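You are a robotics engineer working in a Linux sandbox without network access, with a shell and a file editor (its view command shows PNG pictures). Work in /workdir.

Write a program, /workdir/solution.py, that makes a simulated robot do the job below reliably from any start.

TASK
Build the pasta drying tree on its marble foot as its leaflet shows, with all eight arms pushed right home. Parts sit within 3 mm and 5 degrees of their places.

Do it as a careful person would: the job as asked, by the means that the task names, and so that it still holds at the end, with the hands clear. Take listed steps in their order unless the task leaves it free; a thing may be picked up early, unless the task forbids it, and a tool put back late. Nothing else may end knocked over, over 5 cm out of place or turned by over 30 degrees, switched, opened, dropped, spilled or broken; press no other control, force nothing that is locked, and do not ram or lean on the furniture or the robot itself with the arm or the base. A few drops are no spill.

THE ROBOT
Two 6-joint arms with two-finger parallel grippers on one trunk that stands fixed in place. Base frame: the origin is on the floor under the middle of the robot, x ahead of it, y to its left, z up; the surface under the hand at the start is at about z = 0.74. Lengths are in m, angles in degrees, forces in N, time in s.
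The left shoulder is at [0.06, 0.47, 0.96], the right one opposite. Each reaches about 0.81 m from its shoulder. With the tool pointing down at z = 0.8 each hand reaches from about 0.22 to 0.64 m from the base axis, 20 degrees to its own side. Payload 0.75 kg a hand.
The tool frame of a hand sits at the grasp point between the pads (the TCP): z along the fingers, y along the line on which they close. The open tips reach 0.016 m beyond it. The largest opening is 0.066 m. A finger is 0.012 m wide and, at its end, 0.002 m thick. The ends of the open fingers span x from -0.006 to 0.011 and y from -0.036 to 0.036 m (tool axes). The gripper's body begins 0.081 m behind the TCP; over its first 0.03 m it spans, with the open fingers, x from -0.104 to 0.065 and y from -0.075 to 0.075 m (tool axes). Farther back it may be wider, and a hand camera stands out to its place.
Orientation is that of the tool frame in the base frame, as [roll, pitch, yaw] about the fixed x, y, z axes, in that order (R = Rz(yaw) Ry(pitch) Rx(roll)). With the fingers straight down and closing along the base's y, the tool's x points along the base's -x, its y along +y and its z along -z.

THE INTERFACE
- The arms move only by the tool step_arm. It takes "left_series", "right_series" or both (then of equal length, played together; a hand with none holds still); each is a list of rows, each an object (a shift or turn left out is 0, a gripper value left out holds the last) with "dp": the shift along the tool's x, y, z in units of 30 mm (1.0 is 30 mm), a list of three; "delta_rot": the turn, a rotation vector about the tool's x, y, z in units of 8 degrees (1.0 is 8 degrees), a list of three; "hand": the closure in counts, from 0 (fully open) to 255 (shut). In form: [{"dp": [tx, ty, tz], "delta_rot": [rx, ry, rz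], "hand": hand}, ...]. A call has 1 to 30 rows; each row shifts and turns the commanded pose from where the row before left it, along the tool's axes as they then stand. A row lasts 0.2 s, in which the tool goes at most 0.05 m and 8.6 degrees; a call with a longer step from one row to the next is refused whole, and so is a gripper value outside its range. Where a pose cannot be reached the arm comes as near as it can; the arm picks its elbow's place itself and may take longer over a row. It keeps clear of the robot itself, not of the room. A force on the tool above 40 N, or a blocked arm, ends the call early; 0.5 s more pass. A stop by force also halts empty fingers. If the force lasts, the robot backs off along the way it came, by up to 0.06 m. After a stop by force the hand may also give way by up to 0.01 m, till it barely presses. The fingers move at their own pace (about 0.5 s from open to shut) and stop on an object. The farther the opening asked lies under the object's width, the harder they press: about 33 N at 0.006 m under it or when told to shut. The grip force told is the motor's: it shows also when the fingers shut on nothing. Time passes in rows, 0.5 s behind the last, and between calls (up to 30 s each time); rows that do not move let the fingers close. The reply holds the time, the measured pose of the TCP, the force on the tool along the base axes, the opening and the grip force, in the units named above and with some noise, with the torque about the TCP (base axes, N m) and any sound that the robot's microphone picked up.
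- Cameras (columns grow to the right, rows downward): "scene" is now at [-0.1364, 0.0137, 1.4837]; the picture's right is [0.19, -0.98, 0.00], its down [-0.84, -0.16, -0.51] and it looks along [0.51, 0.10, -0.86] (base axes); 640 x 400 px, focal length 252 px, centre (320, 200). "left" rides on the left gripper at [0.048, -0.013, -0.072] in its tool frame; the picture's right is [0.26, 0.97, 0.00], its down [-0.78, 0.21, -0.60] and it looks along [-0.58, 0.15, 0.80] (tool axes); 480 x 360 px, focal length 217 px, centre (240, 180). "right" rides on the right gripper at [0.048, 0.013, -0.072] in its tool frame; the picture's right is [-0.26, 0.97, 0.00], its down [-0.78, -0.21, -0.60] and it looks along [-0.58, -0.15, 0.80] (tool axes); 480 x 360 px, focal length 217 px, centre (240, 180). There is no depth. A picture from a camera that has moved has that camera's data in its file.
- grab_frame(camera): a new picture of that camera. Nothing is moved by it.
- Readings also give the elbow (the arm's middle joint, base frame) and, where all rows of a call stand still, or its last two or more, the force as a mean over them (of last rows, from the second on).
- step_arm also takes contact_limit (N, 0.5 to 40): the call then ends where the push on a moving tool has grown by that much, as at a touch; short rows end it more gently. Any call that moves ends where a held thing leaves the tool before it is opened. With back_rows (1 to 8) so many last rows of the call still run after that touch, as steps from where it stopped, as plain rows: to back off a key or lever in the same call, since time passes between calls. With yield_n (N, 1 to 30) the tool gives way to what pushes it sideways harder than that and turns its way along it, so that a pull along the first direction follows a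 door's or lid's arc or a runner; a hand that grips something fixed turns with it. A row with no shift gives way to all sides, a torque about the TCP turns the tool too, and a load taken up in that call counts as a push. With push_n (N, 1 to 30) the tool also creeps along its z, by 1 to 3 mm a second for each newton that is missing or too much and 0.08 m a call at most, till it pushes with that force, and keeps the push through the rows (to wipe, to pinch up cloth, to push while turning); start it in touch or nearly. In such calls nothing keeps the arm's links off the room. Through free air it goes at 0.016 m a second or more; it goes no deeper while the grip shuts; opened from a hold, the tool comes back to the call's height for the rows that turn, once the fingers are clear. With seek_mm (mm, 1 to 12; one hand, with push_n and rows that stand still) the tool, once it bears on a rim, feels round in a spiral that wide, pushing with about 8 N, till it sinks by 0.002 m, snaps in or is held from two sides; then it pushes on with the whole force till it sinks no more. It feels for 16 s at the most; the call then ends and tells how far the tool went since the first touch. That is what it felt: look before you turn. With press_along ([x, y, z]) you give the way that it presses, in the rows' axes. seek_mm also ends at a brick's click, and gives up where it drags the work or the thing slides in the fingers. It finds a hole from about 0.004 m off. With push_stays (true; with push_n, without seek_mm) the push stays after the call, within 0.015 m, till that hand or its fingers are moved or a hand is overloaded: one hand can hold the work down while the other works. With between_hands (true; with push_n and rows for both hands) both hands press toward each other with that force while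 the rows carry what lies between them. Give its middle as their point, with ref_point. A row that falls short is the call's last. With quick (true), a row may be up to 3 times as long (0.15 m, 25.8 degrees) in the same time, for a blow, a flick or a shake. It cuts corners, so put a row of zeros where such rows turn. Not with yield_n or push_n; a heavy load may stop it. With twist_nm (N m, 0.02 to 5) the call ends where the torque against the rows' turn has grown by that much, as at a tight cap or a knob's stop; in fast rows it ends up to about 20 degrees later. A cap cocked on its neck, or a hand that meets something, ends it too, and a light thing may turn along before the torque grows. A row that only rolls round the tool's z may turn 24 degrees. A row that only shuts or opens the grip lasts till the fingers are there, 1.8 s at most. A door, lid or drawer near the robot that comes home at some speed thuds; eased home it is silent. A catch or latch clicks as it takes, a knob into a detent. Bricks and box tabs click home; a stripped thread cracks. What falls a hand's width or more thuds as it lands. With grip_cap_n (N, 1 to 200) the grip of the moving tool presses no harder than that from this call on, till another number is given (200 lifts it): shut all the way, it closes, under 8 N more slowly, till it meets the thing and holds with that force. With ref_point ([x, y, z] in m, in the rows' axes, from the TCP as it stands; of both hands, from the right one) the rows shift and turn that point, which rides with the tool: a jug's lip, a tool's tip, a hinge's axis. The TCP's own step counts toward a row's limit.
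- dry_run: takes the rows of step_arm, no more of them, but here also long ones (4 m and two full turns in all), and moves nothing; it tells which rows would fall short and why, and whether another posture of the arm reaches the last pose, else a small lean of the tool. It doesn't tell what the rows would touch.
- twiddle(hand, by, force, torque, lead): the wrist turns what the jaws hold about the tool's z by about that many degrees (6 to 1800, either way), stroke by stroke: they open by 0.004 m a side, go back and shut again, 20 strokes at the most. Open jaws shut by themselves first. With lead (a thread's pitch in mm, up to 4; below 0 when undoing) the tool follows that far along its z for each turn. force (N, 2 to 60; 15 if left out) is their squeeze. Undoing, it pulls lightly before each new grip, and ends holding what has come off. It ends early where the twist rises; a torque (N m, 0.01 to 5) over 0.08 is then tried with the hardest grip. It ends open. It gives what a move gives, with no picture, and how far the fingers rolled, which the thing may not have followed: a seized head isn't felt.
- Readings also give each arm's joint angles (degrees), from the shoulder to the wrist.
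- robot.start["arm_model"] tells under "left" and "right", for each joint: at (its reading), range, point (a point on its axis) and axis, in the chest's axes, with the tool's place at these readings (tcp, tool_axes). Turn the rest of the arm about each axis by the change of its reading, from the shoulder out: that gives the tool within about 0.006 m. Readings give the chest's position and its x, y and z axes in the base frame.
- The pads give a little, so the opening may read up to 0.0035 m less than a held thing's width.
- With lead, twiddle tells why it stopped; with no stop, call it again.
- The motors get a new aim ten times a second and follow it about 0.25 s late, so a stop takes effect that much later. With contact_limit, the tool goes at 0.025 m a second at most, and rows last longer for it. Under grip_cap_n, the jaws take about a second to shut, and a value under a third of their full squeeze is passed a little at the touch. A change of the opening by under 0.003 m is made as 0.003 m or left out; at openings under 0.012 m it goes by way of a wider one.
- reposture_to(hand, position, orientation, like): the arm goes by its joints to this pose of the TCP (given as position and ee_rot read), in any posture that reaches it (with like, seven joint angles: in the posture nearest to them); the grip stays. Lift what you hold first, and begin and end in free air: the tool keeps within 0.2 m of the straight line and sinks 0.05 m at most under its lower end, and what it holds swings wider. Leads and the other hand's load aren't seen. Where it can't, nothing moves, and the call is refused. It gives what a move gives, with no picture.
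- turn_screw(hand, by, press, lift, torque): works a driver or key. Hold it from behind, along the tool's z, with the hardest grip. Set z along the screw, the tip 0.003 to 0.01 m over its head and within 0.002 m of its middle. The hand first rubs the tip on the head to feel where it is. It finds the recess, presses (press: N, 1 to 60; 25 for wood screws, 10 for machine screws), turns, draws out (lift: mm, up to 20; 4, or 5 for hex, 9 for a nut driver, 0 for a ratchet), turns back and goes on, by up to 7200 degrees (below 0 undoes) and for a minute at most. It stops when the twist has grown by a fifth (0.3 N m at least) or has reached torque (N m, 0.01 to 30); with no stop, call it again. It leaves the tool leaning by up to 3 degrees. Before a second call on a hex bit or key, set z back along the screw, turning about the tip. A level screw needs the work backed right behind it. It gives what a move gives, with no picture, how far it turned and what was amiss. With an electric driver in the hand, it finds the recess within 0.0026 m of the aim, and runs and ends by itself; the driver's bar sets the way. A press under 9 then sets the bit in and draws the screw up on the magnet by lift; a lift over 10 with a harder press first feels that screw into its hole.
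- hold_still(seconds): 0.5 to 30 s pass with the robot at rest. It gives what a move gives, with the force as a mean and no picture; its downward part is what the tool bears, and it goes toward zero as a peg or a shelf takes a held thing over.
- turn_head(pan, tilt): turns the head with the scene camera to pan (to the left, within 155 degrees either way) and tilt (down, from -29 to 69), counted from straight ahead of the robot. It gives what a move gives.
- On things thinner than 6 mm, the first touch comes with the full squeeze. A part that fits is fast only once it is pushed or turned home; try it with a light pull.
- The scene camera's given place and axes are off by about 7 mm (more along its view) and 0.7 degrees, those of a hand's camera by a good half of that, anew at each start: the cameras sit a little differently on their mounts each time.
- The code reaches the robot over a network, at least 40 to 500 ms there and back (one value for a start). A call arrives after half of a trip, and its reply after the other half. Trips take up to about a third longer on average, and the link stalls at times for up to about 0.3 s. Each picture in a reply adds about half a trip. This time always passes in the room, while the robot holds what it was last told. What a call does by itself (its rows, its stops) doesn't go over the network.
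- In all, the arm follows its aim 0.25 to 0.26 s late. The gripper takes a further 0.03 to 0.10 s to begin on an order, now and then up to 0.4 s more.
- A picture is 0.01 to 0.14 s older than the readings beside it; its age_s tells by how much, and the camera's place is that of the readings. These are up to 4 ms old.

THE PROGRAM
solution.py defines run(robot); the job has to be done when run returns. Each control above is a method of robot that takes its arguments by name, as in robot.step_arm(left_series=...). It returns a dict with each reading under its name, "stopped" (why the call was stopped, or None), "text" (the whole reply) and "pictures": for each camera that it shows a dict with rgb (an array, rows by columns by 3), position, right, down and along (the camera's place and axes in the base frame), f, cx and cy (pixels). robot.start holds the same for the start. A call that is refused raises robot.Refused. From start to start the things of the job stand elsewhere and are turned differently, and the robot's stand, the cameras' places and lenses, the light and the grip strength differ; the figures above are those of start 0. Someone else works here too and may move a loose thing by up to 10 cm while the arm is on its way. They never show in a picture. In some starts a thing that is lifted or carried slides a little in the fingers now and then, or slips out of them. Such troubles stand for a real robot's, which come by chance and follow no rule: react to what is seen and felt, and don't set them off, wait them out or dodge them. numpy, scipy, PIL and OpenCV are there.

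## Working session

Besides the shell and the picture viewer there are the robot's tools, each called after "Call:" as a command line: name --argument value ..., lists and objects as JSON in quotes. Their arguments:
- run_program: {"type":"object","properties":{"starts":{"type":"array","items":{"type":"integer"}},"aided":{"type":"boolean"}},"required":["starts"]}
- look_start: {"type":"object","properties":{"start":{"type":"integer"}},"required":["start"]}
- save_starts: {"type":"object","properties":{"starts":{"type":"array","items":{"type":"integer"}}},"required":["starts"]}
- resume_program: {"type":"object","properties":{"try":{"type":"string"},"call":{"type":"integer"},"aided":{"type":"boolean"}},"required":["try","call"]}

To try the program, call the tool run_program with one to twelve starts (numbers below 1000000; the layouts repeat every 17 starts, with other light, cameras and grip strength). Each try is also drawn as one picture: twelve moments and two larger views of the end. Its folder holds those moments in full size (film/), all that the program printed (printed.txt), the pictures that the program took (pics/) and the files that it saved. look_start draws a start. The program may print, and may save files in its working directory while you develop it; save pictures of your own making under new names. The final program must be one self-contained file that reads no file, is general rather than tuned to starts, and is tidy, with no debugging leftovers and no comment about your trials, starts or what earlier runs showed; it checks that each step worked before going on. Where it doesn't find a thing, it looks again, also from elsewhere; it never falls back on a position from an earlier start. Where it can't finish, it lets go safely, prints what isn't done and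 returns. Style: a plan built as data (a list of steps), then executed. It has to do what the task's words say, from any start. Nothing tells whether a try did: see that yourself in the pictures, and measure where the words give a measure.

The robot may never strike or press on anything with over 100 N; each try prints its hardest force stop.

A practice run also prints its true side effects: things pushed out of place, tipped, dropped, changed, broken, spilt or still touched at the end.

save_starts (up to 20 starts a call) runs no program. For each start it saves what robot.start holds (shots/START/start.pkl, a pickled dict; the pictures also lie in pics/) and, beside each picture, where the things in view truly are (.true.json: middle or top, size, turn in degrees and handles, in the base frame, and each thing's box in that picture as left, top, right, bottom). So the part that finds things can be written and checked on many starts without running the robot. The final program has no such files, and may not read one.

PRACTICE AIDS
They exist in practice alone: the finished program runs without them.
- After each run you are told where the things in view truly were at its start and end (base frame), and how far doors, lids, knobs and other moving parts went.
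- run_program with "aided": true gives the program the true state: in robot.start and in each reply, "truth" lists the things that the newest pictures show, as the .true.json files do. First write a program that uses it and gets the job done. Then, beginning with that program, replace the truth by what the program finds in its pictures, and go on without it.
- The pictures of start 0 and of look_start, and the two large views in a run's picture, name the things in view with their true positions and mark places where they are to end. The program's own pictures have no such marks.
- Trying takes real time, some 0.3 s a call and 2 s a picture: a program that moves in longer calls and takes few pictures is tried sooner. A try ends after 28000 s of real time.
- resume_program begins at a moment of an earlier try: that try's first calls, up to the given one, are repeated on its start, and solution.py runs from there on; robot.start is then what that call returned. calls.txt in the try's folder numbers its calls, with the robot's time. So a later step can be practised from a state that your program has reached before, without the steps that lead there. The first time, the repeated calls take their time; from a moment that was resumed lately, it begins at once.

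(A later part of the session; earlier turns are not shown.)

Call:
run_program --starts '[283,284,285,286,287,288,289,290,291,292,293,294]' --aided true

```text
start 283: the program ran to its end; ended at 1233 s after 637 calls; force stops 0; side effects: none; picture: runs/059_start283/film.png
truly, at the start (base frame, m): marble foot middle [0.411, -0.083, 0.76], turned -102.0 degrees; tall column middle [0.492, 0.049, 0.812], turned 121.0 degrees; dark hub middle [0.562, 0.122, 0.765], turned 3.0 degrees; short spacer middle [0.4, 0.311, 0.767], turned 59.0 degrees; teal hub middle [0.374, 0.121, 0.765], turned -41.0 degrees; ball finial middle [0.44, 0.23, 0.766], turned -104.0 degrees; drying arm middle [0.314, -0.283, 0.761], turned 0.0 degrees; drying arm middle [0.349, -0.282, 0.761], turned 0.0 degrees; drying arm middle [0.384, -0.282, 0.761], turned 0.0 degrees; drying arm middle [0.419, -0.281, 0.761], turned 0.0 degrees; drying arm middle [0.454, -0.28, 0.761], turned 0.0 degrees; drying arm middle [0.489, -0.28, 0.761], turned 0.0 degrees; drying arm middle [0.524, -0.279, 0.761], turned 0.0 degrees; drying arm middle [0.559, -0.278, 0.761], turned 0.0 degrees; arm rest middle [0.437, -0.281, 0.75], turned -89.0 degrees; leaflet middle [0.742, -0.224, 0.873], turned -90.0 degrees
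truly, at the end (base frame, m): marble foot middle [0.391, -0.033, 0.76], turned -50.0 degrees; tall column middle [0.39, -0.034, 0.838], turned -140.0 degrees; dark hub middle [0.391, -0.034, 0.921], turned 41.0 degrees; short spacer middle [0.391, -0.034, 0.959], turned 132.0 degrees; teal hub middle [0.391, -0.034, 0.997], turned -49.0 degrees; ball finial middle [0.391, -0.034, 1.034], turned -49.0 degrees; drying arm middle [0.472, -0.037, 0.919], turned 177.0 degrees; drying arm middle [0.394, 0.048, 0.919], turned -93.0 degrees; drying arm middle [0.309, -0.031, 0.919], turned -3.0 degrees; drying arm middle [0.387, -0.115, 0.919], turned 87.0 degrees; drying arm middle [0.444, -0.096, 0.995], turned 131.0 degrees; drying arm middle [0.453, 0.018, 0.995], turned -139.0 degrees; drying arm middle [0.338, 0.028, 0.995], turned -49.0 degrees; drying arm middle [0.33, -0.087, 0.995], turned 41.0 degrees
[502] trouble (push arm 3 of 4 home in the teal hub): the arm 4 does not go into its fit
[518] trouble (push arm 3 of 4 home in the teal hub): the arm 4 does not go into its fit
[637] calls 637 pics 148 cpu 74

start 284: the program ran to its end; ended at 1345 s after 712 calls; force stops 0; side effects: none; picture: runs/059_start284/film.png
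truly, at the start (base frame, m): marble foot middle [0.461, -0.118, 0.76], turned -67.0 degrees; tall column middle [0.403, 0.245, 0.812], turned 57.0 degrees; dark hub middle [0.336, 0.034, 0.765], turned -96.0 degrees; short spacer middle [0.313, 0.148, 0.767], turned 9.0 degrees; teal hub middle [0.31, -0.142, 0.765], turned -15.0 degrees; ball finial middle [0.452, 0.103, 0.766], turned -171.0 degrees; drying arm middle [0.282, -0.427, 0.761], turned 0.0 degrees; drying arm middle [0.314, -0.414, 0.761], turned 0.0 degrees; drying arm middle [0.346, -0.4, 0.761], turned 0.0 degrees; drying arm middle [0.379, -0.387, 0.761], turned 0.0 degrees; drying arm middle [0.411, -0.373, 0.761], turned 0.0 degrees; drying arm middle [0.443, -0.36, 0.761], turned 0.0 degrees; drying arm middle [0.476, -0.347, 0.761], turned 0.0 degrees; drying arm middle [0.508, -0.333, 0.761], turned 0.0 degrees; arm rest middle [0.395, -0.38, 0.75], turned -68.0 degrees
truly, at the end (base frame, m): marble foot middle [0.39, -0.027, 0.76], turned 42.0 degrees; tall column middle [0.39, -0.027, 0.838], turned 42.0 degrees; dark hub middle [0.39, -0.026, 0.921], turned 132.0 degrees; short spacer middle [0.39, -0.026, 0.959], turned 132.0 degrees; teal hub middle [0.39, -0.026, 0.997], turned -138.0 degrees; ball finial middle [0.389, -0.026, 1.034], turned -48.0 degrees; drying arm middle [0.471, -0.029, 0.919], turned 177.0 degrees; drying arm middle [0.392, 0.055, 0.919], turned -93.0 degrees; drying arm middle [0.308, -0.024, 0.919], turned -3.0 degrees; drying arm middle [0.387, -0.108, 0.919], turned 87.0 degrees; drying arm middle [0.442, -0.088, 0.995], turned 131.0 degrees; drying arm middle [0.45, 0.028, 0.995], turned -138.0 degrees; drying arm middle [0.336, 0.035, 0.995], turned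 -48.0 degrees; drying arm middle [0.329, -0.079, 0.995], turned 42.0 degrees; arm rest middle [0.396, -0.379, 0.75], turned -68.0 degrees
[712] calls 712 pics 170 cpu 95

start 285: the program ran to its end; ended at 1185 s after 595 calls; force stops 0; side effects: none; picture: runs/059_start285/film.png
truly, at the start (base frame, m): marble foot middle [0.442, 0.049, 0.76], turned 16.0 degrees; tall column middle [0.532, 0.43, 0.812], turned 176.0 degrees; dark hub middle [0.411, 0.479, 0.765], turned 130.0 degrees; short spacer middle [0.576, 0.068, 0.767], turned 90.0 degrees; teal hub middle [0.438, 0.326, 0.765], turned 13.0 degrees; ball finial middle [0.429, 0.197, 0.766], turned 49.0 degrees; drying arm middle [0.348, -0.18, 0.761], turned 0.0 degrees; drying arm middle [0.382, -0.186, 0.761], turned 0.0 degrees; drying arm middle [0.417, -0.191, 0.761], turned 0.0 degrees; drying arm middle [0.451, -0.197, 0.761], turned 0.0 degrees; drying arm middle [0.486, -0.202, 0.761], turned 0.0 degrees; drying arm middle [0.52, -0.208, 0.761], turned 0.0 degrees; drying arm middle [0.555, -0.213, 0.761], turned 0.0 degrees; drying arm middle [0.589, -0.219, 0.761], turned 0.0 degrees; arm rest middle [0.468, -0.2, 0.75], turned -99.0 degrees
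truly, at the end (base frame, m): marble foot middle [0.444, 0.053, 0.76], turned 141.0 degrees; tall column middle [0.444, 0.053, 0.838], turned -40.0 degrees; dark hub middle [0.443, 0.053, 0.921], turned -130.0 degrees; short spacer middle [0.443, 0.053, 0.959], turned 50.0 degrees; teal hub middle [0.443, 0.053, 0.997], turned 139.0 degrees; ball finial middle [0.443, 0.053, 1.034], turned 139.0 degrees; drying arm middle [0.525, 0.062, 0.919], turned -175.0 degrees; drying arm middle [0.435, 0.134, 0.919], turned -85.0 degrees; drying arm middle [0.362, 0.044, 0.919], turned 5.0 degrees; drying arm middle [0.452, -0.028, 0.919], turned 95.0 degrees; drying arm middle [0.505, 0.0, 0.995], turned 139.0 degrees; drying arm middle [0.496, 0.115, 0.995], turned -130.0 degrees; drying arm middle [0.382, 0.106, 0.995], turned -41.0 degrees; drying arm middle [0.39, -0.009, 0.995], turned 49.0 degrees
[595] calls 595 pics 142 cpu 66

start 286: the program ran to its end; ended at 1315 s after 690 calls; force stops 0; side effects: none; picture: runs/059_start286/film.png
truly, at the start (base frame, m): marble foot middle [0.543, 0.048, 0.76], turned -77.0 degrees; tall column middle [0.46, 0.29, 0.812], turned -79.0 degrees; dark hub middle [0.576, 0.351, 0.765], turned 170.0 degrees; short spacer middle [0.594, 0.256, 0.767], turned -32.0 degrees; teal hub middle [0.478, 0.194, 0.765], turned 51.0 degrees; ball finial middle [0.371, 0.295, 0.766], turned 179.0 degrees; drying arm middle [0.392, -0.176, 0.761], turned 0.0 degrees; drying arm middle [0.424, -0.19, 0.761], turned 0.0 degrees; drying arm middle [0.456, -0.204, 0.761], turned 0.0 degrees; drying arm middle [0.488, -0.218, 0.761], turned 0.0 degrees; drying arm middle [0.52, -0.232, 0.761], turned 0.0 degrees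; drying arm middle [0.552, -0.246, 0.761], turned 0.0 degrees; drying arm middle [0.584, -0.26, 0.761], turned 0.0 degrees; drying arm middle [0.616, -0.274, 0.761], turned 0.0 degrees; arm rest middle [0.504, -0.225, 0.75], turned -114.0 degrees
truly, at the end (base frame, m): marble foot middle [0.5, 0.074, 0.76], turned 54.0 degrees; tall column middle [0.5, 0.074, 0.838], turned 54.0 degrees; dark hub middle [0.5, 0.074, 0.921], turned -36.0 degrees; short spacer middle [0.5, 0.074, 0.959], turned 144.0 degrees; teal hub middle [0.5, 0.074, 0.997], turned -126.0 degrees; ball finial middle [0.5, 0.074, 1.034], turned -36.0 degrees; drying arm middle [0.58, 0.09, 0.919], turned -170.0 degrees; drying arm middle [0.485, 0.154, 0.919], turned -80.0 degrees; drying arm middle [0.42, 0.059, 0.919], turned 10.0 degrees; drying arm middle [0.516, -0.006, 0.919], turned 100.0 degrees; drying arm middle [0.567, 0.028, 0.995], turned 145.0 degrees; drying arm middle [0.548, 0.141, 0.995], turned -126.0 degrees; drying arm middle [0.435, 0.122, 0.995], turned -36.0 degrees; drying arm middle [0.452, 0.009, 0.995], turned 54.0 degrees
[454] trouble (push arm 1 of 4 home in the teal hub): the arm 4 does not go into its fit
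[690] calls 690 pics 156 cpu 81

start 287: the program ran to its end; ended at 1266 s after 668 calls; force stops 0; side effects: none; picture: runs/059_start287/film.png
truly, at the start (base frame, m): marble foot middle [0.479, -0.098, 0.76], turned -124.0 degrees; tall column middle [0.558, 0.173, 0.812], turned 100.0 degrees; dark hub middle [0.391, 0.33, 0.765], turned 35.0 degrees; short spacer middle [0.615, 0.067, 0.767], turned 138.0 degrees; teal hub middle [0.535, 0.061, 0.765], turned 120.0 degrees; ball finial middle [0.384, 0.221, 0.766], turned -92.0 degrees; drying arm middle [0.361, -0.363, 0.761], turned 0.0 degrees; drying arm middle [0.395, -0.357, 0.761], turned 0.0 degrees; drying arm middle [0.43, -0.351, 0.761], turned 0.0 degrees; drying arm middle [0.464, -0.344, 0.761], turned 0.0 degrees; drying arm middle [0.498, -0.338, 0.761], turned 0.0 degrees; drying arm middle [0.533, -0.332, 0.761], turned 0.0 degrees; drying arm middle [0.567, -0.325, 0.761], turned 0.0 degrees; drying arm middle [0.602, -0.319, 0.761], turned 0.0 degrees; arm rest middle [0.481, -0.341, 0.75], turned -79.0 degrees; leaflet middle [0.756, -0.273, 0.873], turned -89.0 degrees
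truly, at the end (base frame, m): marble foot middle [0.426, -0.012, 0.76], turned 43.0 degrees; tall column middle [0.426, -0.012, 0.838], turned -137.0 degrees; dark hub middle [0.426, -0.012, 0.921], turned 133.0 degrees; short spacer middle [0.426, -0.012, 0.959], turned 132.0 degrees; teal hub middle [0.426, -0.012, 0.997], turned -48.0 degrees; ball finial middle [0.426, -0.012, 1.034], turned -48.0 degrees; drying arm middle [0.508, -0.014, 0.919], turned 178.0 degrees; drying arm middle [0.427, 0.07, 0.919], turned -92.0 degrees; drying arm middle [0.344, -0.009, 0.919], turned -2.0 degrees; drying arm middle [0.424, -0.093, 0.919], turned 88.0 degrees; drying arm middle [0.48, -0.073, 0.995], turned 132.0 degrees; drying arm middle [0.486, 0.043, 0.995], turned -138.0 degrees; drying arm middle [0.372, 0.048, 0.995], turned -48.0 degrees; drying arm middle [0.365, -0.065, 0.995], turned 42.0 degrees
[74] trouble (bring the foot within reach): the foot slipped in the left hand
[507] trouble (push arm 2 of 4 home in the teal hub): the arm 4 does not go into its fit
[668] calls 668 pics 152 cpu 73

start 288: the program ran to its end; ended at 1247 s after 624 calls; force stops 0; side effects: none; picture: runs/059_start288/film.png
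truly, at the start (base frame, m): marble foot middle [0.446, 0.03, 0.76], turned 91.0 degrees; tall column middle [0.539, 0.313, 0.812], turned -162.0 degrees; dark hub middle [0.423, 0.214, 0.765], turned 167.0 degrees; short spacer middle [0.338, 0.171, 0.767], turned 78.0 degrees; teal hub middle [0.538, 0.204, 0.765], turned 109.0 degrees; ball finial middle [0.425, 0.326, 0.766], turned 158.0 degrees; drying arm middle [0.324, -0.3, 0.761], turned 0.0 degrees; drying arm middle [0.359, -0.297, 0.761], turned 0.0 degrees; drying arm middle [0.394, -0.294, 0.761], turned 0.0 degrees; drying arm middle [0.429, -0.291, 0.761], turned 0.0 degrees; drying arm middle [0.464, -0.288, 0.761], turned 0.0 degrees; drying arm middle [0.499, -0.285, 0.761], turned 0.0 degrees; drying arm middle [0.533, -0.282, 0.761], turned 0.0 degrees; drying arm middle [0.568, -0.279, 0.761], turned 0.0 degrees; arm rest middle [0.446, -0.29, 0.75], turned -85.0 degrees; leaflet middle [0.699, -0.22, 0.873], turned -90.0 degrees
truly, at the end (base frame, m): marble foot middle [0.425, 0.015, 0.76], turned -133.0 degrees; tall column middle [0.425, 0.014, 0.838], turned -132.0 degrees; dark hub middle [0.425, 0.014, 0.921], turned 139.0 degrees; short spacer middle [0.425, 0.014, 0.959], turned 49.0 degrees; teal hub middle [0.425, 0.014, 0.997], turned 138.0 degrees; ball finial middle [0.425, 0.014, 1.034], turned 48.0 degrees; drying arm middle [0.506, 0.021, 0.919], turned -176.0 degrees; drying arm middle [0.418, 0.096, 0.919], turned -86.0 degrees; drying arm middle [0.344, 0.007, 0.919], turned 4.0 degrees; drying arm middle [0.432, -0.067, 0.919], turned 94.0 degrees; drying arm middle [0.484, -0.041, 0.995], turned 137.0 degrees; drying arm middle [0.479, 0.074, 0.995], turned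 -132.0 degrees; drying arm middle [0.365, 0.069, 0.995], turned -42.0 degrees; drying arm middle [0.37, -0.045, 0.995], turned 133.0 degrees
[67] trouble (bring the foot within reach): the foot was not seen where it should be
[624] calls 624 pics 142 cpu 63

start 289: the program ran to its end; ended at 1232 s after 623 calls; force stops 0; side effects: none; picture: runs/059_start289/film.png
truly, at the start (base frame, m): marble foot middle [0.434, 0.022, 0.76], turned -101.0 degrees; tall column middle [0.329, 0.437, 0.812], turned -178.0 degrees; dark hub middle [0.468, 0.426, 0.765], turned -21.0 degrees; short spacer middle [0.449, 0.294, 0.767], turned -170.0 degrees; teal hub middle [0.396, 0.191, 0.765], turned -13.0 degrees; ball finial middle [0.563, 0.343, 0.766], turned -154.0 degrees; drying arm middle [0.291, -0.246, 0.761], turned -180.0 degrees; drying arm middle [0.326, -0.239, 0.761], turned -180.0 degrees; drying arm middle [0.36, -0.232, 0.761], turned -180.0 degrees; drying arm middle [0.394, -0.226, 0.761], turned -180.0 degrees; drying arm middle [0.429, -0.219, 0.761], turned -180.0 degrees; drying arm middle [0.463, -0.212, 0.761], turned -180.0 degrees; drying arm middle [0.497, -0.206, 0.761], turned -180.0 degrees; drying arm middle [0.532, -0.199, 0.761], turned -180.0 degrees; arm rest middle [0.411, -0.222, 0.75], turned -79.0 degrees; leaflet middle [0.699, -0.17, 0.873], turned -90.0 degrees
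truly, at the end (base frame, m): marble foot middle [0.42, 0.033, 0.76], turned 51.0 degrees; tall column middle [0.42, 0.033, 0.838], turned 50.0 degrees; dark hub middle [0.42, 0.033, 0.921], turned 51.0 degrees; short spacer middle [0.42, 0.033, 0.959], turned -129.0 degrees; teal hub middle [0.42, 0.033, 0.997], turned 140.0 degrees; ball finial middle [0.42, 0.033, 1.034], turned 140.0 degrees; drying arm middle [0.5, 0.044, 0.919], turned -173.0 degrees; drying arm middle [0.409, 0.114, 0.919], turned -83.0 degrees; drying arm middle [0.339, 0.023, 0.919], turned 7.0 degrees; drying arm middle [0.43, -0.047, 0.919], turned 97.0 degrees; drying arm middle [0.481, -0.02, 0.995], turned 139.0 degrees; drying arm middle [0.472, 0.096, 0.995], turned -130.0 degrees; drying arm middle [0.359, 0.087, 0.995], turned -41.0 degrees; drying arm middle [0.366, -0.027, 0.995], turned 49.0 degrees
[225] trouble (push arm 3 of 4 home in the dark hub): the arm 7 is not seen to lie right in the right hand
[262] trouble (push arm 3 of 4 home in the dark hub): the arm 7 does not go into its fit
[623] calls 623 pics 148 cpu 73

start 290: the program ran to its end; ended at 1205 s after 624 calls; force stops 0; side effects: none; picture: runs/059_start290/film.png
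truly, at the start (base frame, m): marble foot middle [0.497, -0.041, 0.76], turned -116.0 degrees; tall column middle [0.452, 0.168, 0.812], turned 16.0 degrees; dark hub middle [0.373, 0.223, 0.765], turned 135.0 degrees; short spacer middle [0.511, 0.27, 0.767], turned -82.0 degrees; teal hub middle [0.346, -0.082, 0.765], turned 19.0 degrees; ball finial middle [0.452, 0.345, 0.766], turned 19.0 degrees; drying arm middle [0.364, -0.307, 0.761], turned 0.0 degrees; drying arm middle [0.398, -0.302, 0.761], turned 0.0 degrees; drying arm middle [0.433, -0.297, 0.761], turned 0.0 degrees; drying arm middle [0.467, -0.292, 0.761], turned 0.0 degrees; drying arm middle [0.502, -0.286, 0.761], turned 0.0 degrees; drying arm middle [0.537, -0.281, 0.761], turned 0.0 degrees; drying arm middle [0.571, -0.276, 0.761], turned 0.0 degrees; drying arm middle [0.606, -0.271, 0.761], turned 0.0 degrees; arm rest middle [0.485, -0.289, 0.75], turned -82.0 degrees
truly, at the end (base frame, m): marble foot middle [0.42, -0.004, 0.76], turned -45.0 degrees; tall column middle [0.42, -0.004, 0.838], turned 135.0 degrees; dark hub middle [0.42, -0.004, 0.921], turned -45.0 degrees; short spacer middle [0.42, -0.004, 0.959], turned -45.0 degrees; teal hub middle [0.42, -0.004, 0.997], turned 45.0 degrees; ball finial middle [0.42, -0.004, 1.034], turned 45.0 degrees; drying arm middle [0.501, -0.002, 0.919], turned -180.0 degrees; drying arm middle [0.419, 0.078, 0.919], turned -90.0 degrees; drying arm middle [0.338, -0.005, 0.919], turned 0.0 degrees; drying arm middle [0.422, -0.085, 0.919], turned 90.0 degrees; drying arm middle [0.476, -0.062, 0.995], turned 134.0 degrees; drying arm middle [0.476, 0.055, 0.995], turned -135.0 degrees; drying arm middle [0.364, 0.055, 0.995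], turned -46.0 degrees; drying arm middle [0.362, -0.06, 0.995], turned 44.0 degrees
[624] calls 624 pics 134 cpu 60

start 291: the program ran to its end; ended at 1511 s after 755 calls; force stops 0; side effects: none; picture: runs/059_start291/film.png
truly, at the start (base frame, m): marble foot middle [0.437, 0.084, 0.76], turned -116.0 degrees; tall column middle [0.584, 0.178, 0.812], turned -52.0 degrees; dark hub middle [0.422, 0.32, 0.765], turned 42.0 degrees; short spacer middle [0.498, 0.39, 0.767], turned -93.0 degrees; teal hub middle [0.546, 0.29, 0.765], turned 43.0 degrees; ball finial middle [0.4, 0.226, 0.766], turned 70.0 degrees; drying arm middle [0.352, -0.114, 0.761], turned 0.0 degrees; drying arm middle [0.386, -0.124, 0.761], turned 0.0 degrees; drying arm middle [0.419, -0.133, 0.761], turned 0.0 degrees; drying arm middle [0.453, -0.143, 0.761], turned 0.0 degrees; drying arm middle [0.487, -0.152, 0.761], turned 0.0 degrees; drying arm middle [0.521, -0.161, 0.761], turned 0.0 degrees; drying arm middle [0.554, -0.171, 0.761], turned 0.0 degrees; drying arm middle [0.588, -0.18, 0.761], turned 0.0 degrees; arm rest middle [0.47, -0.147, 0.75], turned -106.0 degrees
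truly, at the end (base frame, m): marble foot middle [0.438, 0.087, 0.76], turned -36.0 degrees; tall column middle [0.438, 0.086, 0.838], turned -36.0 degrees; dark hub middle [0.438, 0.086, 0.921], turned -127.0 degrees; short spacer middle [0.438, 0.086, 0.959], turned -128.0 degrees; teal hub middle [0.438, 0.086, 0.997], turned 143.0 degrees; ball finial middle [0.438, 0.086, 1.034], turned -37.0 degrees; drying arm middle [0.519, 0.099, 0.919], turned -172.0 degrees; drying arm middle [0.425, 0.167, 0.919], turned -82.0 degrees; drying arm middle [0.358, 0.073, 0.919], turned 8.0 degrees; drying arm middle [0.451, 0.006, 0.919], turned 98.0 degrees; drying arm middle [0.502, 0.037, 0.995], turned 142.0 degrees; drying arm middle [0.488, 0.15, 0.995], turned -128.0 degrees; drying arm middle [0.372, 0.135, 0.995], turned -37.0 degrees; drying arm middle [0.389, 0.022, 0.995], turned 53.0 degrees
[138] trouble (put the dark hub on the column): the dark hub slipped in the left hand
[317] trouble (push arm 3 of 4 home in the dark hub): the arm 1 does not go into its fit
[391] trouble (put the spacer on the dark hub): the spacer was not seen where it should be
[541] trouble (push arm 2 of 4 home in the teal hub): the arm 2 does not go into its fit
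[562] trouble (push arm 2 of 4 home in the teal hub): the arm 2 does not go into its fit
[635] trouble (push arm 3 of 4 home in the teal hub): the arm 4 does not go into its fit
[755] calls 755 pics 177 cpu 78

start 292: the program ran to its end; ended at 2076 s after 965 calls; force stops 0; side effects: none; picture: runs/059_start292/film.png
truly, at the start (base frame, m): marble foot middle [0.411, 0.025, 0.76], turned -116.0 degrees; tall column middle [0.372, 0.262, 0.812], turned -9.0 degrees; dark hub middle [0.263, 0.369, 0.765], turned 145.0 degrees; short spacer middle [0.33, 0.177, 0.767], turned 122.0 degrees; teal hub middle [0.461, 0.332, 0.765], turned 152.0 degrees; ball finial middle [0.22, 0.211, 0.766], turned 97.0 degrees; drying arm middle [0.237, -0.288, 0.761], turned 0.0 degrees; drying arm middle [0.27, -0.275, 0.761], turned 0.0 degrees; drying arm middle [0.302, -0.263, 0.761], turned 0.0 degrees; drying arm middle [0.335, -0.25, 0.761], turned 0.0 degrees; drying arm middle [0.368, -0.238, 0.761], turned 0.0 degrees; drying arm middle [0.4, -0.225, 0.761], turned 0.0 degrees; drying arm middle [0.433, -0.213, 0.761], turned 0.0 degrees; drying arm middle [0.466, -0.2, 0.761], turned 0.0 degrees; arm rest middle [0.351, -0.244, 0.75], turned -69.0 degrees; leaflet middle [0.638, -0.175, 0.873], turned -92.0 degrees
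truly, at the end (base frame, m): marble foot middle [0.368, 0.02, 0.76], turned 43.0 degrees; tall column middle [0.368, 0.02, 0.838], turned 133.0 degrees; dark hub middle [0.368, 0.02, 0.921], turned 43.0 degrees; short spacer middle [0.368, 0.02, 0.959], turned 133.0 degrees; teal hub middle [0.375, 0.166, 0.772], turned 98.0 degrees; ball finial middle [0.269, 0.237, 0.766], turned -30.0 degrees; drying arm middle [0.369, 0.103, 0.919], turned -92.0 degrees; drying arm middle [0.286, 0.023, 0.919], turned -2.0 degrees; drying arm middle [0.364, -0.062, 0.919], turned 87.0 degrees; drying arm middle [0.45, 0.019, 0.919], turned 178.0 degrees; drying arm middle [0.442, 0.12, 0.745], turned -124.0 degrees; drying arm middle [0.297, 0.096, 0.745], turned -29.0 degrees; drying arm middle [0.355, -0.309, 0.763], turned -129.0 degrees; drying arm middle [0.473, -0.197, 0.761], turned 130.0 degrees; arm rest middle [0.358, -0.241, 0.75], turned -69.0 degrees
[508] trouble (push arm 2 of 4 home in the teal hub): the arm 4 does not go into its fit
[573] trouble (push arm 3 of 4 home in the teal hub): the arm 2 is not seen to lie right in the right hand
[607] trouble (push arm 3 of 4 home in the teal hub): the arm 2 is not seen to lie right in the right hand
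[651] trouble (push arm 3 of 4 home in the teal hub): the arm 2 does not go into its fit
[676] trouble (push arm 3 of 4 home in the teal hub): the arm 2 does not go into its fit
[697] trouble (push arm 3 of 4 home in the teal hub): the arm 2 does not go into its fit
[705] trouble (push arm 3 of 4 home in the teal hub): the arm 2 lay awkwardly in the hand
[738] trouble (push arm 3 of 4 home in the teal hub): the arm 2 does not go into its fit
[779] trouble (push arm 3 of 4 home in the teal hub): the arm 2 does not go into its fit
[804] trouble (push arm 3 of 4 home in the teal hub): the arm 2 does not go into its fit
[815] trouble (push arm 3 of 4 home in the teal hub): the arm 2 is not seen to lie right in the right hand
[855] trouble (push arm 3 of 4 home in the teal hub): the arm 2 does not go into its fit
[863] trouble (push arm 3 of 4 home in the teal hub): the arm 2 is not seen to lie right in the right hand
[910] trouble (push arm 3 of 4 home in the teal hub): the arm 2 does not go into its fit
[920] trouble (push arm 3 of 4 home in the teal hub): the arm 2 is not seen to lie right in the right hand
[952] trouble (push arm 3 of 4 home in the teal hub): the arm 2 is not seen to lie right in the right hand
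[965] not done: push arm 3 of 4 home in the teal hub
[965] calls 965 pics 230 cpu 99

start 293: the program ran to its end; ended at 1229 s after 604 calls; force stops 0; side effects: none; picture: runs/059_start293/film.png
truly, at the start (base frame, m): marble foot middle [0.485, -0.086, 0.76], turned -107.0 degrees; tall column middle [0.397, 0.189, 0.812], turned 42.0 degrees; dark hub middle [0.495, 0.241, 0.765], turned -64.0 degrees; short spacer middle [0.433, 0.361, 0.767], turned 117.0 degrees; teal hub middle [0.438, 0.073, 0.765], turned 178.0 degrees; ball finial middle [0.335, 0.049, 0.766], turned 24.0 degrees; drying arm middle [0.359, -0.309, 0.761], turned 0.0 degrees; drying arm middle [0.394, -0.309, 0.761], turned 0.0 degrees; drying arm middle [0.429, -0.308, 0.761], turned 0.0 degrees; drying arm middle [0.464, -0.307, 0.761], turned 0.0 degrees; drying arm middle [0.499, -0.306, 0.761], turned 0.0 degrees; drying arm middle [0.534, -0.305, 0.761], turned 0.0 degrees; drying arm middle [0.569, -0.304, 0.761], turned 0.0 degrees; drying arm middle [0.604, -0.304, 0.761], turned 0.0 degrees; arm rest middle [0.481, -0.306, 0.75], turned -89.0 degrees; leaflet middle [0.749, -0.22, 0.873], turned -90.0 degrees
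truly, at the end (base frame, m): marble foot middle [0.427, -0.005, 0.76], turned -43.0 degrees; tall column middle [0.427, -0.005, 0.838], turned 47.0 degrees; dark hub middle [0.427, -0.005, 0.921], turned -42.0 degrees; short spacer middle [0.427, -0.005, 0.959], turned 138.0 degrees; teal hub middle [0.427, -0.005, 0.997], turned 137.0 degrees; ball finial middle [0.427, -0.005, 1.034], turned 137.0 degrees; drying arm middle [0.508, 0.001, 0.919], turned -176.0 degrees; drying arm middle [0.421, 0.076, 0.919], turned -86.0 degrees; drying arm middle [0.345, -0.011, 0.919], turned 3.0 degrees; drying arm middle [0.433, -0.087, 0.919], turned 94.0 degrees; drying arm middle [0.487, -0.06, 0.995], turned 138.0 degrees; drying arm middle [0.481, 0.056, 0.995], turned -132.0 degrees; drying arm middle [0.369, 0.052, 0.995], turned -44.0 degrees; drying arm middle [0.371, -0.064, 0.995], turned 47.0 degrees
[604] calls 604 pics 138 cpu 68

start 294: the program ran to its end; ended at 1244 s after 617 calls; force stops 0; side effects: none; picture: runs/059_start294/film.png
truly, at the start (base frame, m): marble foot middle [0.421, -0.003, 0.76], turned 179.0 degrees; tall column middle [0.567, -0.002, 0.812], turned -67.0 degrees; dark hub middle [0.427, 0.343, 0.765], turned -118.0 degrees; short spacer middle [0.302, 0.192, 0.767], turned 3.0 degrees; teal hub middle [0.452, 0.211, 0.765], turned -26.0 degrees; ball finial middle [0.297, 0.299, 0.766], turned 116.0 degrees; drying arm middle [0.301, -0.181, 0.761], turned 0.0 degrees; drying arm middle [0.336, -0.183, 0.761], turned 0.0 degrees; drying arm middle [0.371, -0.185, 0.761], turned 0.0 degrees; drying arm middle [0.406, -0.187, 0.761], turned 0.0 degrees; drying arm middle [0.441, -0.189, 0.761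], turned 0.0 degrees; drying arm middle [0.476, -0.19, 0.761], turned 0.0 degrees; drying arm middle [0.511, -0.192, 0.761], turned 0.0 degrees; drying arm middle [0.546, -0.194, 0.761], turned 0.0 degrees; arm rest middle [0.424, -0.188, 0.75], turned -93.0 degrees; leaflet middle [0.715, -0.225, 0.873], turned -89.0 degrees
truly, at the end (base frame, m): marble foot middle [0.373, 0.032, 0.76], turned -46.0 degrees; tall column middle [0.373, 0.032, 0.838], turned -136.0 degrees; dark hub middle [0.373, 0.032, 0.921], turned 44.0 degrees; short spacer middle [0.373, 0.032, 0.959], turned -46.0 degrees; teal hub middle [0.373, 0.032, 0.997], turned 44.0 degrees; ball finial middle [0.373, 0.032, 1.034], turned 44.0 degrees; drying arm middle [0.455, 0.032, 0.919], turned 180.0 degrees; drying arm middle [0.373, 0.113, 0.919], turned -90.0 degrees; drying arm middle [0.291, 0.031, 0.919], turned 0.0 degrees; drying arm middle [0.374, -0.05, 0.919], turned 89.0 degrees; drying arm middle [0.429, -0.028, 0.995], turned 134.0 degrees; drying arm middle [0.432, 0.088, 0.995], turned -136.0 degrees; drying arm middle [0.316, 0.09, 0.995], turned -46.0 degrees; drying arm middle [0.314, -0.024, 0.995], turned 44.0 degrees
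[98] trouble (put the column on the foot): the column could not be taken as it lay
[617] calls 617 pics 144 cpu 67
```

```bash
cd /workdir && grep -n "## " runs/059_start292/log.txt | cut -c1-150 | sed -n 8,24p; awk '/^\[5[2-7][0-9] /' runs/059_start292/log.txt | cut -c1-330 | head -120
```

```text
332:[281 618s] ## done: push arm 3 of 4 home in the dark hub
390:[334 740s] ## done: push arm 4 of 4 home in the dark hub
398:[341 754s] ## done: square up the tree under the dark hub
436:[379 818s] ## done: put the spacer on the dark hub
468:[410 876s] ## done: put the teal hub on the spacer
523:[452 964s] ## done: push arm 1 of 4 home in the teal hub
589:[508 1096s] ## trouble (push arm 2 of 4 home in the teal hub): the arm 4 does not go into its fit
630:[530 1132s] ## done: push arm 2 of 4 home in the teal hub
674:[573 1238s] ## trouble (push arm 3 of 4 home in the teal hub): the arm 2 is not seen to lie right in the right hand
711:[607 1317s] ## trouble (push arm 3 of 4 home in the teal hub): the arm 2 is not seen to lie right in the right hand
761:[651 1415s] ## trouble (push arm 3 of 4 home in the teal hub): the arm 2 does not go into its fit
800:[676 1464s] ## trouble (push arm 3 of 4 home in the teal hub): the arm 2 does not go into its fit
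835:[697 1500s] ## trouble (push arm 3 of 4 home in the teal hub): the arm 2 does not go into its fit
842:[705 1519s] ## trouble (push arm 3 of 4 home in the teal hub): the arm 2 lay awkwardly in the hand
889:[738 1590s] ## trouble (push arm 3 of 4 home in the teal hub): the arm 2 does not go into its fit
939:[779 1685s] ## trouble (push arm 3 of 4 home in the teal hub): the arm 2 does not go into its fit
973:[804 1728s] ## trouble (push arm 3 of 4 home in the teal hub): the arm 2 does not go into its fit
[521 1115s]    settle right 3 [ 0.6  0.2  0.5  0.1 -0.2 -0. ]
[522 1117s]    push right [-3.3 -0.5 -1.8 -0.3  0.4 -0.1] F [ -9.4 -17.8  -3.7] other [2.  1.5 0. ] dq10 [3 0 0 3 5 1] [-1  1 -1  1  1 -1] off [ 0.6 -1.6 21.5]
[523 1122s]    rock right [-0.9  2.  -0.2  0.2  0.2 -0. ] F [ -4.8 -16.3  -4.6] other [-1.6 -1.2 -0.2] dq10 [ 1  2 -3  2 -1  1] [ 1  1 -1  1  1 -1] off [-0.6 -1.8 16.1]
[524 1123s]    push right [-0.2  0.7 -1.6 -0.1  0.   0.2] F [ -6.9 -14.2  -4. ] other [ 0.   0.  -0.1] dq10 [ 0  1  1  1 -2 -1] [-1  1 -1  1  1 -1] off [ 0.6 -0.  10.3]
[525 1126s]    push right [-1.9 -0.9 -1.3 -0.1  0.4 -0.1] F [ -9.  -17.7  -4.7] other [1.  0.4 0. ] dq10 [ 1 -1  1  4  3  0] [-1  1 -1  1  1 -1] off [-0.2 -0.6 -0.3]
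[526 1126s]  pic 119 right
[526 1126s]      track arm 4 OK 0.89/57 0.96/55 [-0.5 -0.3 -0.3  0.5 -0.6 -0. ]
[526 1126s]      track teal hub NO 0.50/16 0.50/16 [365.9  20.8 973.8]
[526 1126s]   PRESSED arm 4 [ 0.2 -0.5  0.2  0.4  0.3 -0.2]
[530 1132s]  pic 120 right
[530 1132s]      track teal hub OK 0.94/125 [ 0.8  0.9  2.6  0.1 -0.5  0. ]
[530 1132s]      track arm 4 OK 0.98/116 [-1.2 -0.   1.   0.4  0.8 -0.6]
[530 1132s]   PROUD arm 4 0.5 [ 1.2 -0.5  0.5  0.5  1.3 -0.8] foot [369, 22, 760] y133 t0 | column [369, 22, 839] y-139 t0 | dark hub [368, 22, 926] y129 t1 | spacer [367, 21, 967] y-143 t1 | teal hub [367, 21, 1007] y35 t1 | d22 | d22 | d21 | d22 | d22 | d22
[530 1132s] ## done: push arm 2 of 4 home in the teal hub
[531 1138s]    settle travel right [ 1.9 -0.4  0.4 -0.1 -0.2  0.2]
[532 1141s]   TURNED 11 10.9 F [-11.8  13.1  -6.2] [359.8  20.6 739.7]
[533 1144s]   TURNED -4 -3.9 F [ 11.3 -11.1   1.8] [359.8  20.6 739.7]
[537 1149s]  pic 121 left
[537 1149s]      track teal hub OK 0.18/235 0.87/230 [ 9.4 -1.3 -7.1  0.3  1.4 -3. ]
[537 1149s]      track spacer OK 0.38/58 0.91/34 [ 6.3  0.9 -2.1 -0.2  2.4 -1.9]
[537 1149s]      truth foot [369, 22, 760] y133 t0 | column [369, 22, 839] y-137 t0 | dark hub [369, 22, 921] y133 t0 | spacer [369, 22, 959] y-137 t0 | teal hub [369, 22, 997] y43 t0 | d21 | d22 | d22 | d21 | d22 | d22
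[537 1149s]    settle travel right [ 2.1 -0.3  0.8 -0.1 -0.2  0. ]
[539 1158s]    settle travel left [-1.4  1.1 -3.4 -0.1 -0.4  1.4]
[540 1158s]  pic 122 left
[540 1158s]      track teal hub OK 0.92/226 0.92/225 [-3.9  2.5  1.9  1.  -4.3  0.7]
[540 1158s]      track spacer OK 0.77/26 0.79/33 [-0.8  1.2  0.2  0.9  1.   2.6]
[540 1158s]      truth foot [369, 22, 760] y133 t0 | column [369, 22, 838] y-137 t0 | dark hub [369, 22, 921] y133 t0 | spacer [369, 22, 959] y-137 t0 | teal hub [369, 22, 997] y43 t0 | d21 | d22 | d22 | d21 | d22 | d22
[544 1166s]    settle left 4 [-1.3  1.9 11.5 -2.  -0.8  0.8]
[546 1170s]   GRASPED left teal hub () w 55.9 tilt 40 [-4.5 -0.1 -4.7  0.   0.3  0.1] q [-71.  27.  72.  45.  70. -84.]
[550 1192s]   TURNED -102 -101.7 F [ 16.5 -16.9   5.7] [361.6  15.2 739.7]
[551 1193s]   TURNED 2 2.0 F [-14.9  13.9  -8.8] [361.6  15.2 739.7]
[552 1193s]  pic 123 left
[552 1193s]      track teal hub OK 0.89/181 0.89/181 [0.5 3.2 3.2 0.2 0.5 1.1]
[553 1201s]    settle travel right [ 0.7  2.3 -0.7  0.3  0.2  0.4]
[554 1201s]  pic 124 right
[554 1201s]      track arm 2 OK 0.97/151 [-0.  -0.5 -1.8 -0.3  0.  -0.1]
[555 1204s]    settle right 1 [ 0.8  1.9 -3.   0.3  0.4  0.3]
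[556 1204s]  pic 125 right
[556 1204s]      track arm 2 OK 0.96/137 [-0.1  0.6 -1.   0.2  0.2 -0.1]
[560 1211s]    settle right 4 [ 0.9  1.  -1.2  0.1  0.1 -0.1]
[562 1214s]   GRASPED right arm 2 (0,) w 8.7 tilt 35 [ 0.5  0.1 -0.6  0.  -0.1  0.1] q [  17.   38.   99.   47.   52. -125.]
[565 1226s]    settle travel right [-1.   0.3  2.9  0.4  0.   0.1]
[566 1226s]  pic 126 left
[566 1226s]      track teal hub OK 0.89/183 0.90/182 [ 0.   0.1  0.  -0.   0.  -0. ]
[567 1226s]  pic 127 right
[567 1226s]      track arm 2 OK 0.93/54 0.94/54 [ 0.7  0.5 -0.5  0.8 -1.1  0. ]
[567 1226s]      track foot OK 1.00/17 [ 0.6 -3.8 -1.9 -0.4  0.1 -0.1]
[567 1226s]      track column OK 1.00/51 [ 1.2 -0.  -0.3  0.3  0.2  4.3]
[567 1226s]      track dark hub OK 0.92/72 [-0.2 -0.2 -1.3  0.2 -0.9  0.4]
[567 1226s]      track spacer NO 0.70/23 0.70/23 [361.9  18.2 932. ]
[567 1226s]      track teal hub NO 0.25/36 0.25/36 [361.2  18.7 972.8]
[569 1232s]    settle right 2 [ 0.2 -0.5  0.9  0.  -0.1 -0. ]
[570 1232s]  pic 128 left
[570 1232s]      track arm 2 NO 0.54/46 0.48/46 [ 284.3  -40.4 1033.1]
[571 1235s]    settle right 1 [-0.8 -1.5  1.8  0.1  0.1 -0.1]
[572 1235s]  pic 129 left
[572 1235s]      track arm 2 NO 0.26/61 0.29/42 [ 297.6  -30.5 1034.1]
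[573 1238s] ## trouble (push arm 3 of 4 home in the teal hub): the arm 2 is not seen to lie right in the right hand
[573 1238s]   SET DOWN arm 2 [ 423.8 -194.5  761. ]
[575 1248s]    settle travel right [-0.9 -1.9 -4.  -0.3  0.4  0.2]
[577 1253s]    settle right 2 [-0.2 -0.3  0.8 -0.1 -0.  -0.1]
[578 1255s]    push right [ 2.2  0.7  2.8  0.2 -0.3  0.2] F [-11.2  -6.6  12. ] other [ 0.  -0.1 -0.1] dq10 [-1 -1 -4 -1  3  0] [ 0  1 -1  1 -1 -1] off 
```

View /workdir/runs/059_start292/film.png

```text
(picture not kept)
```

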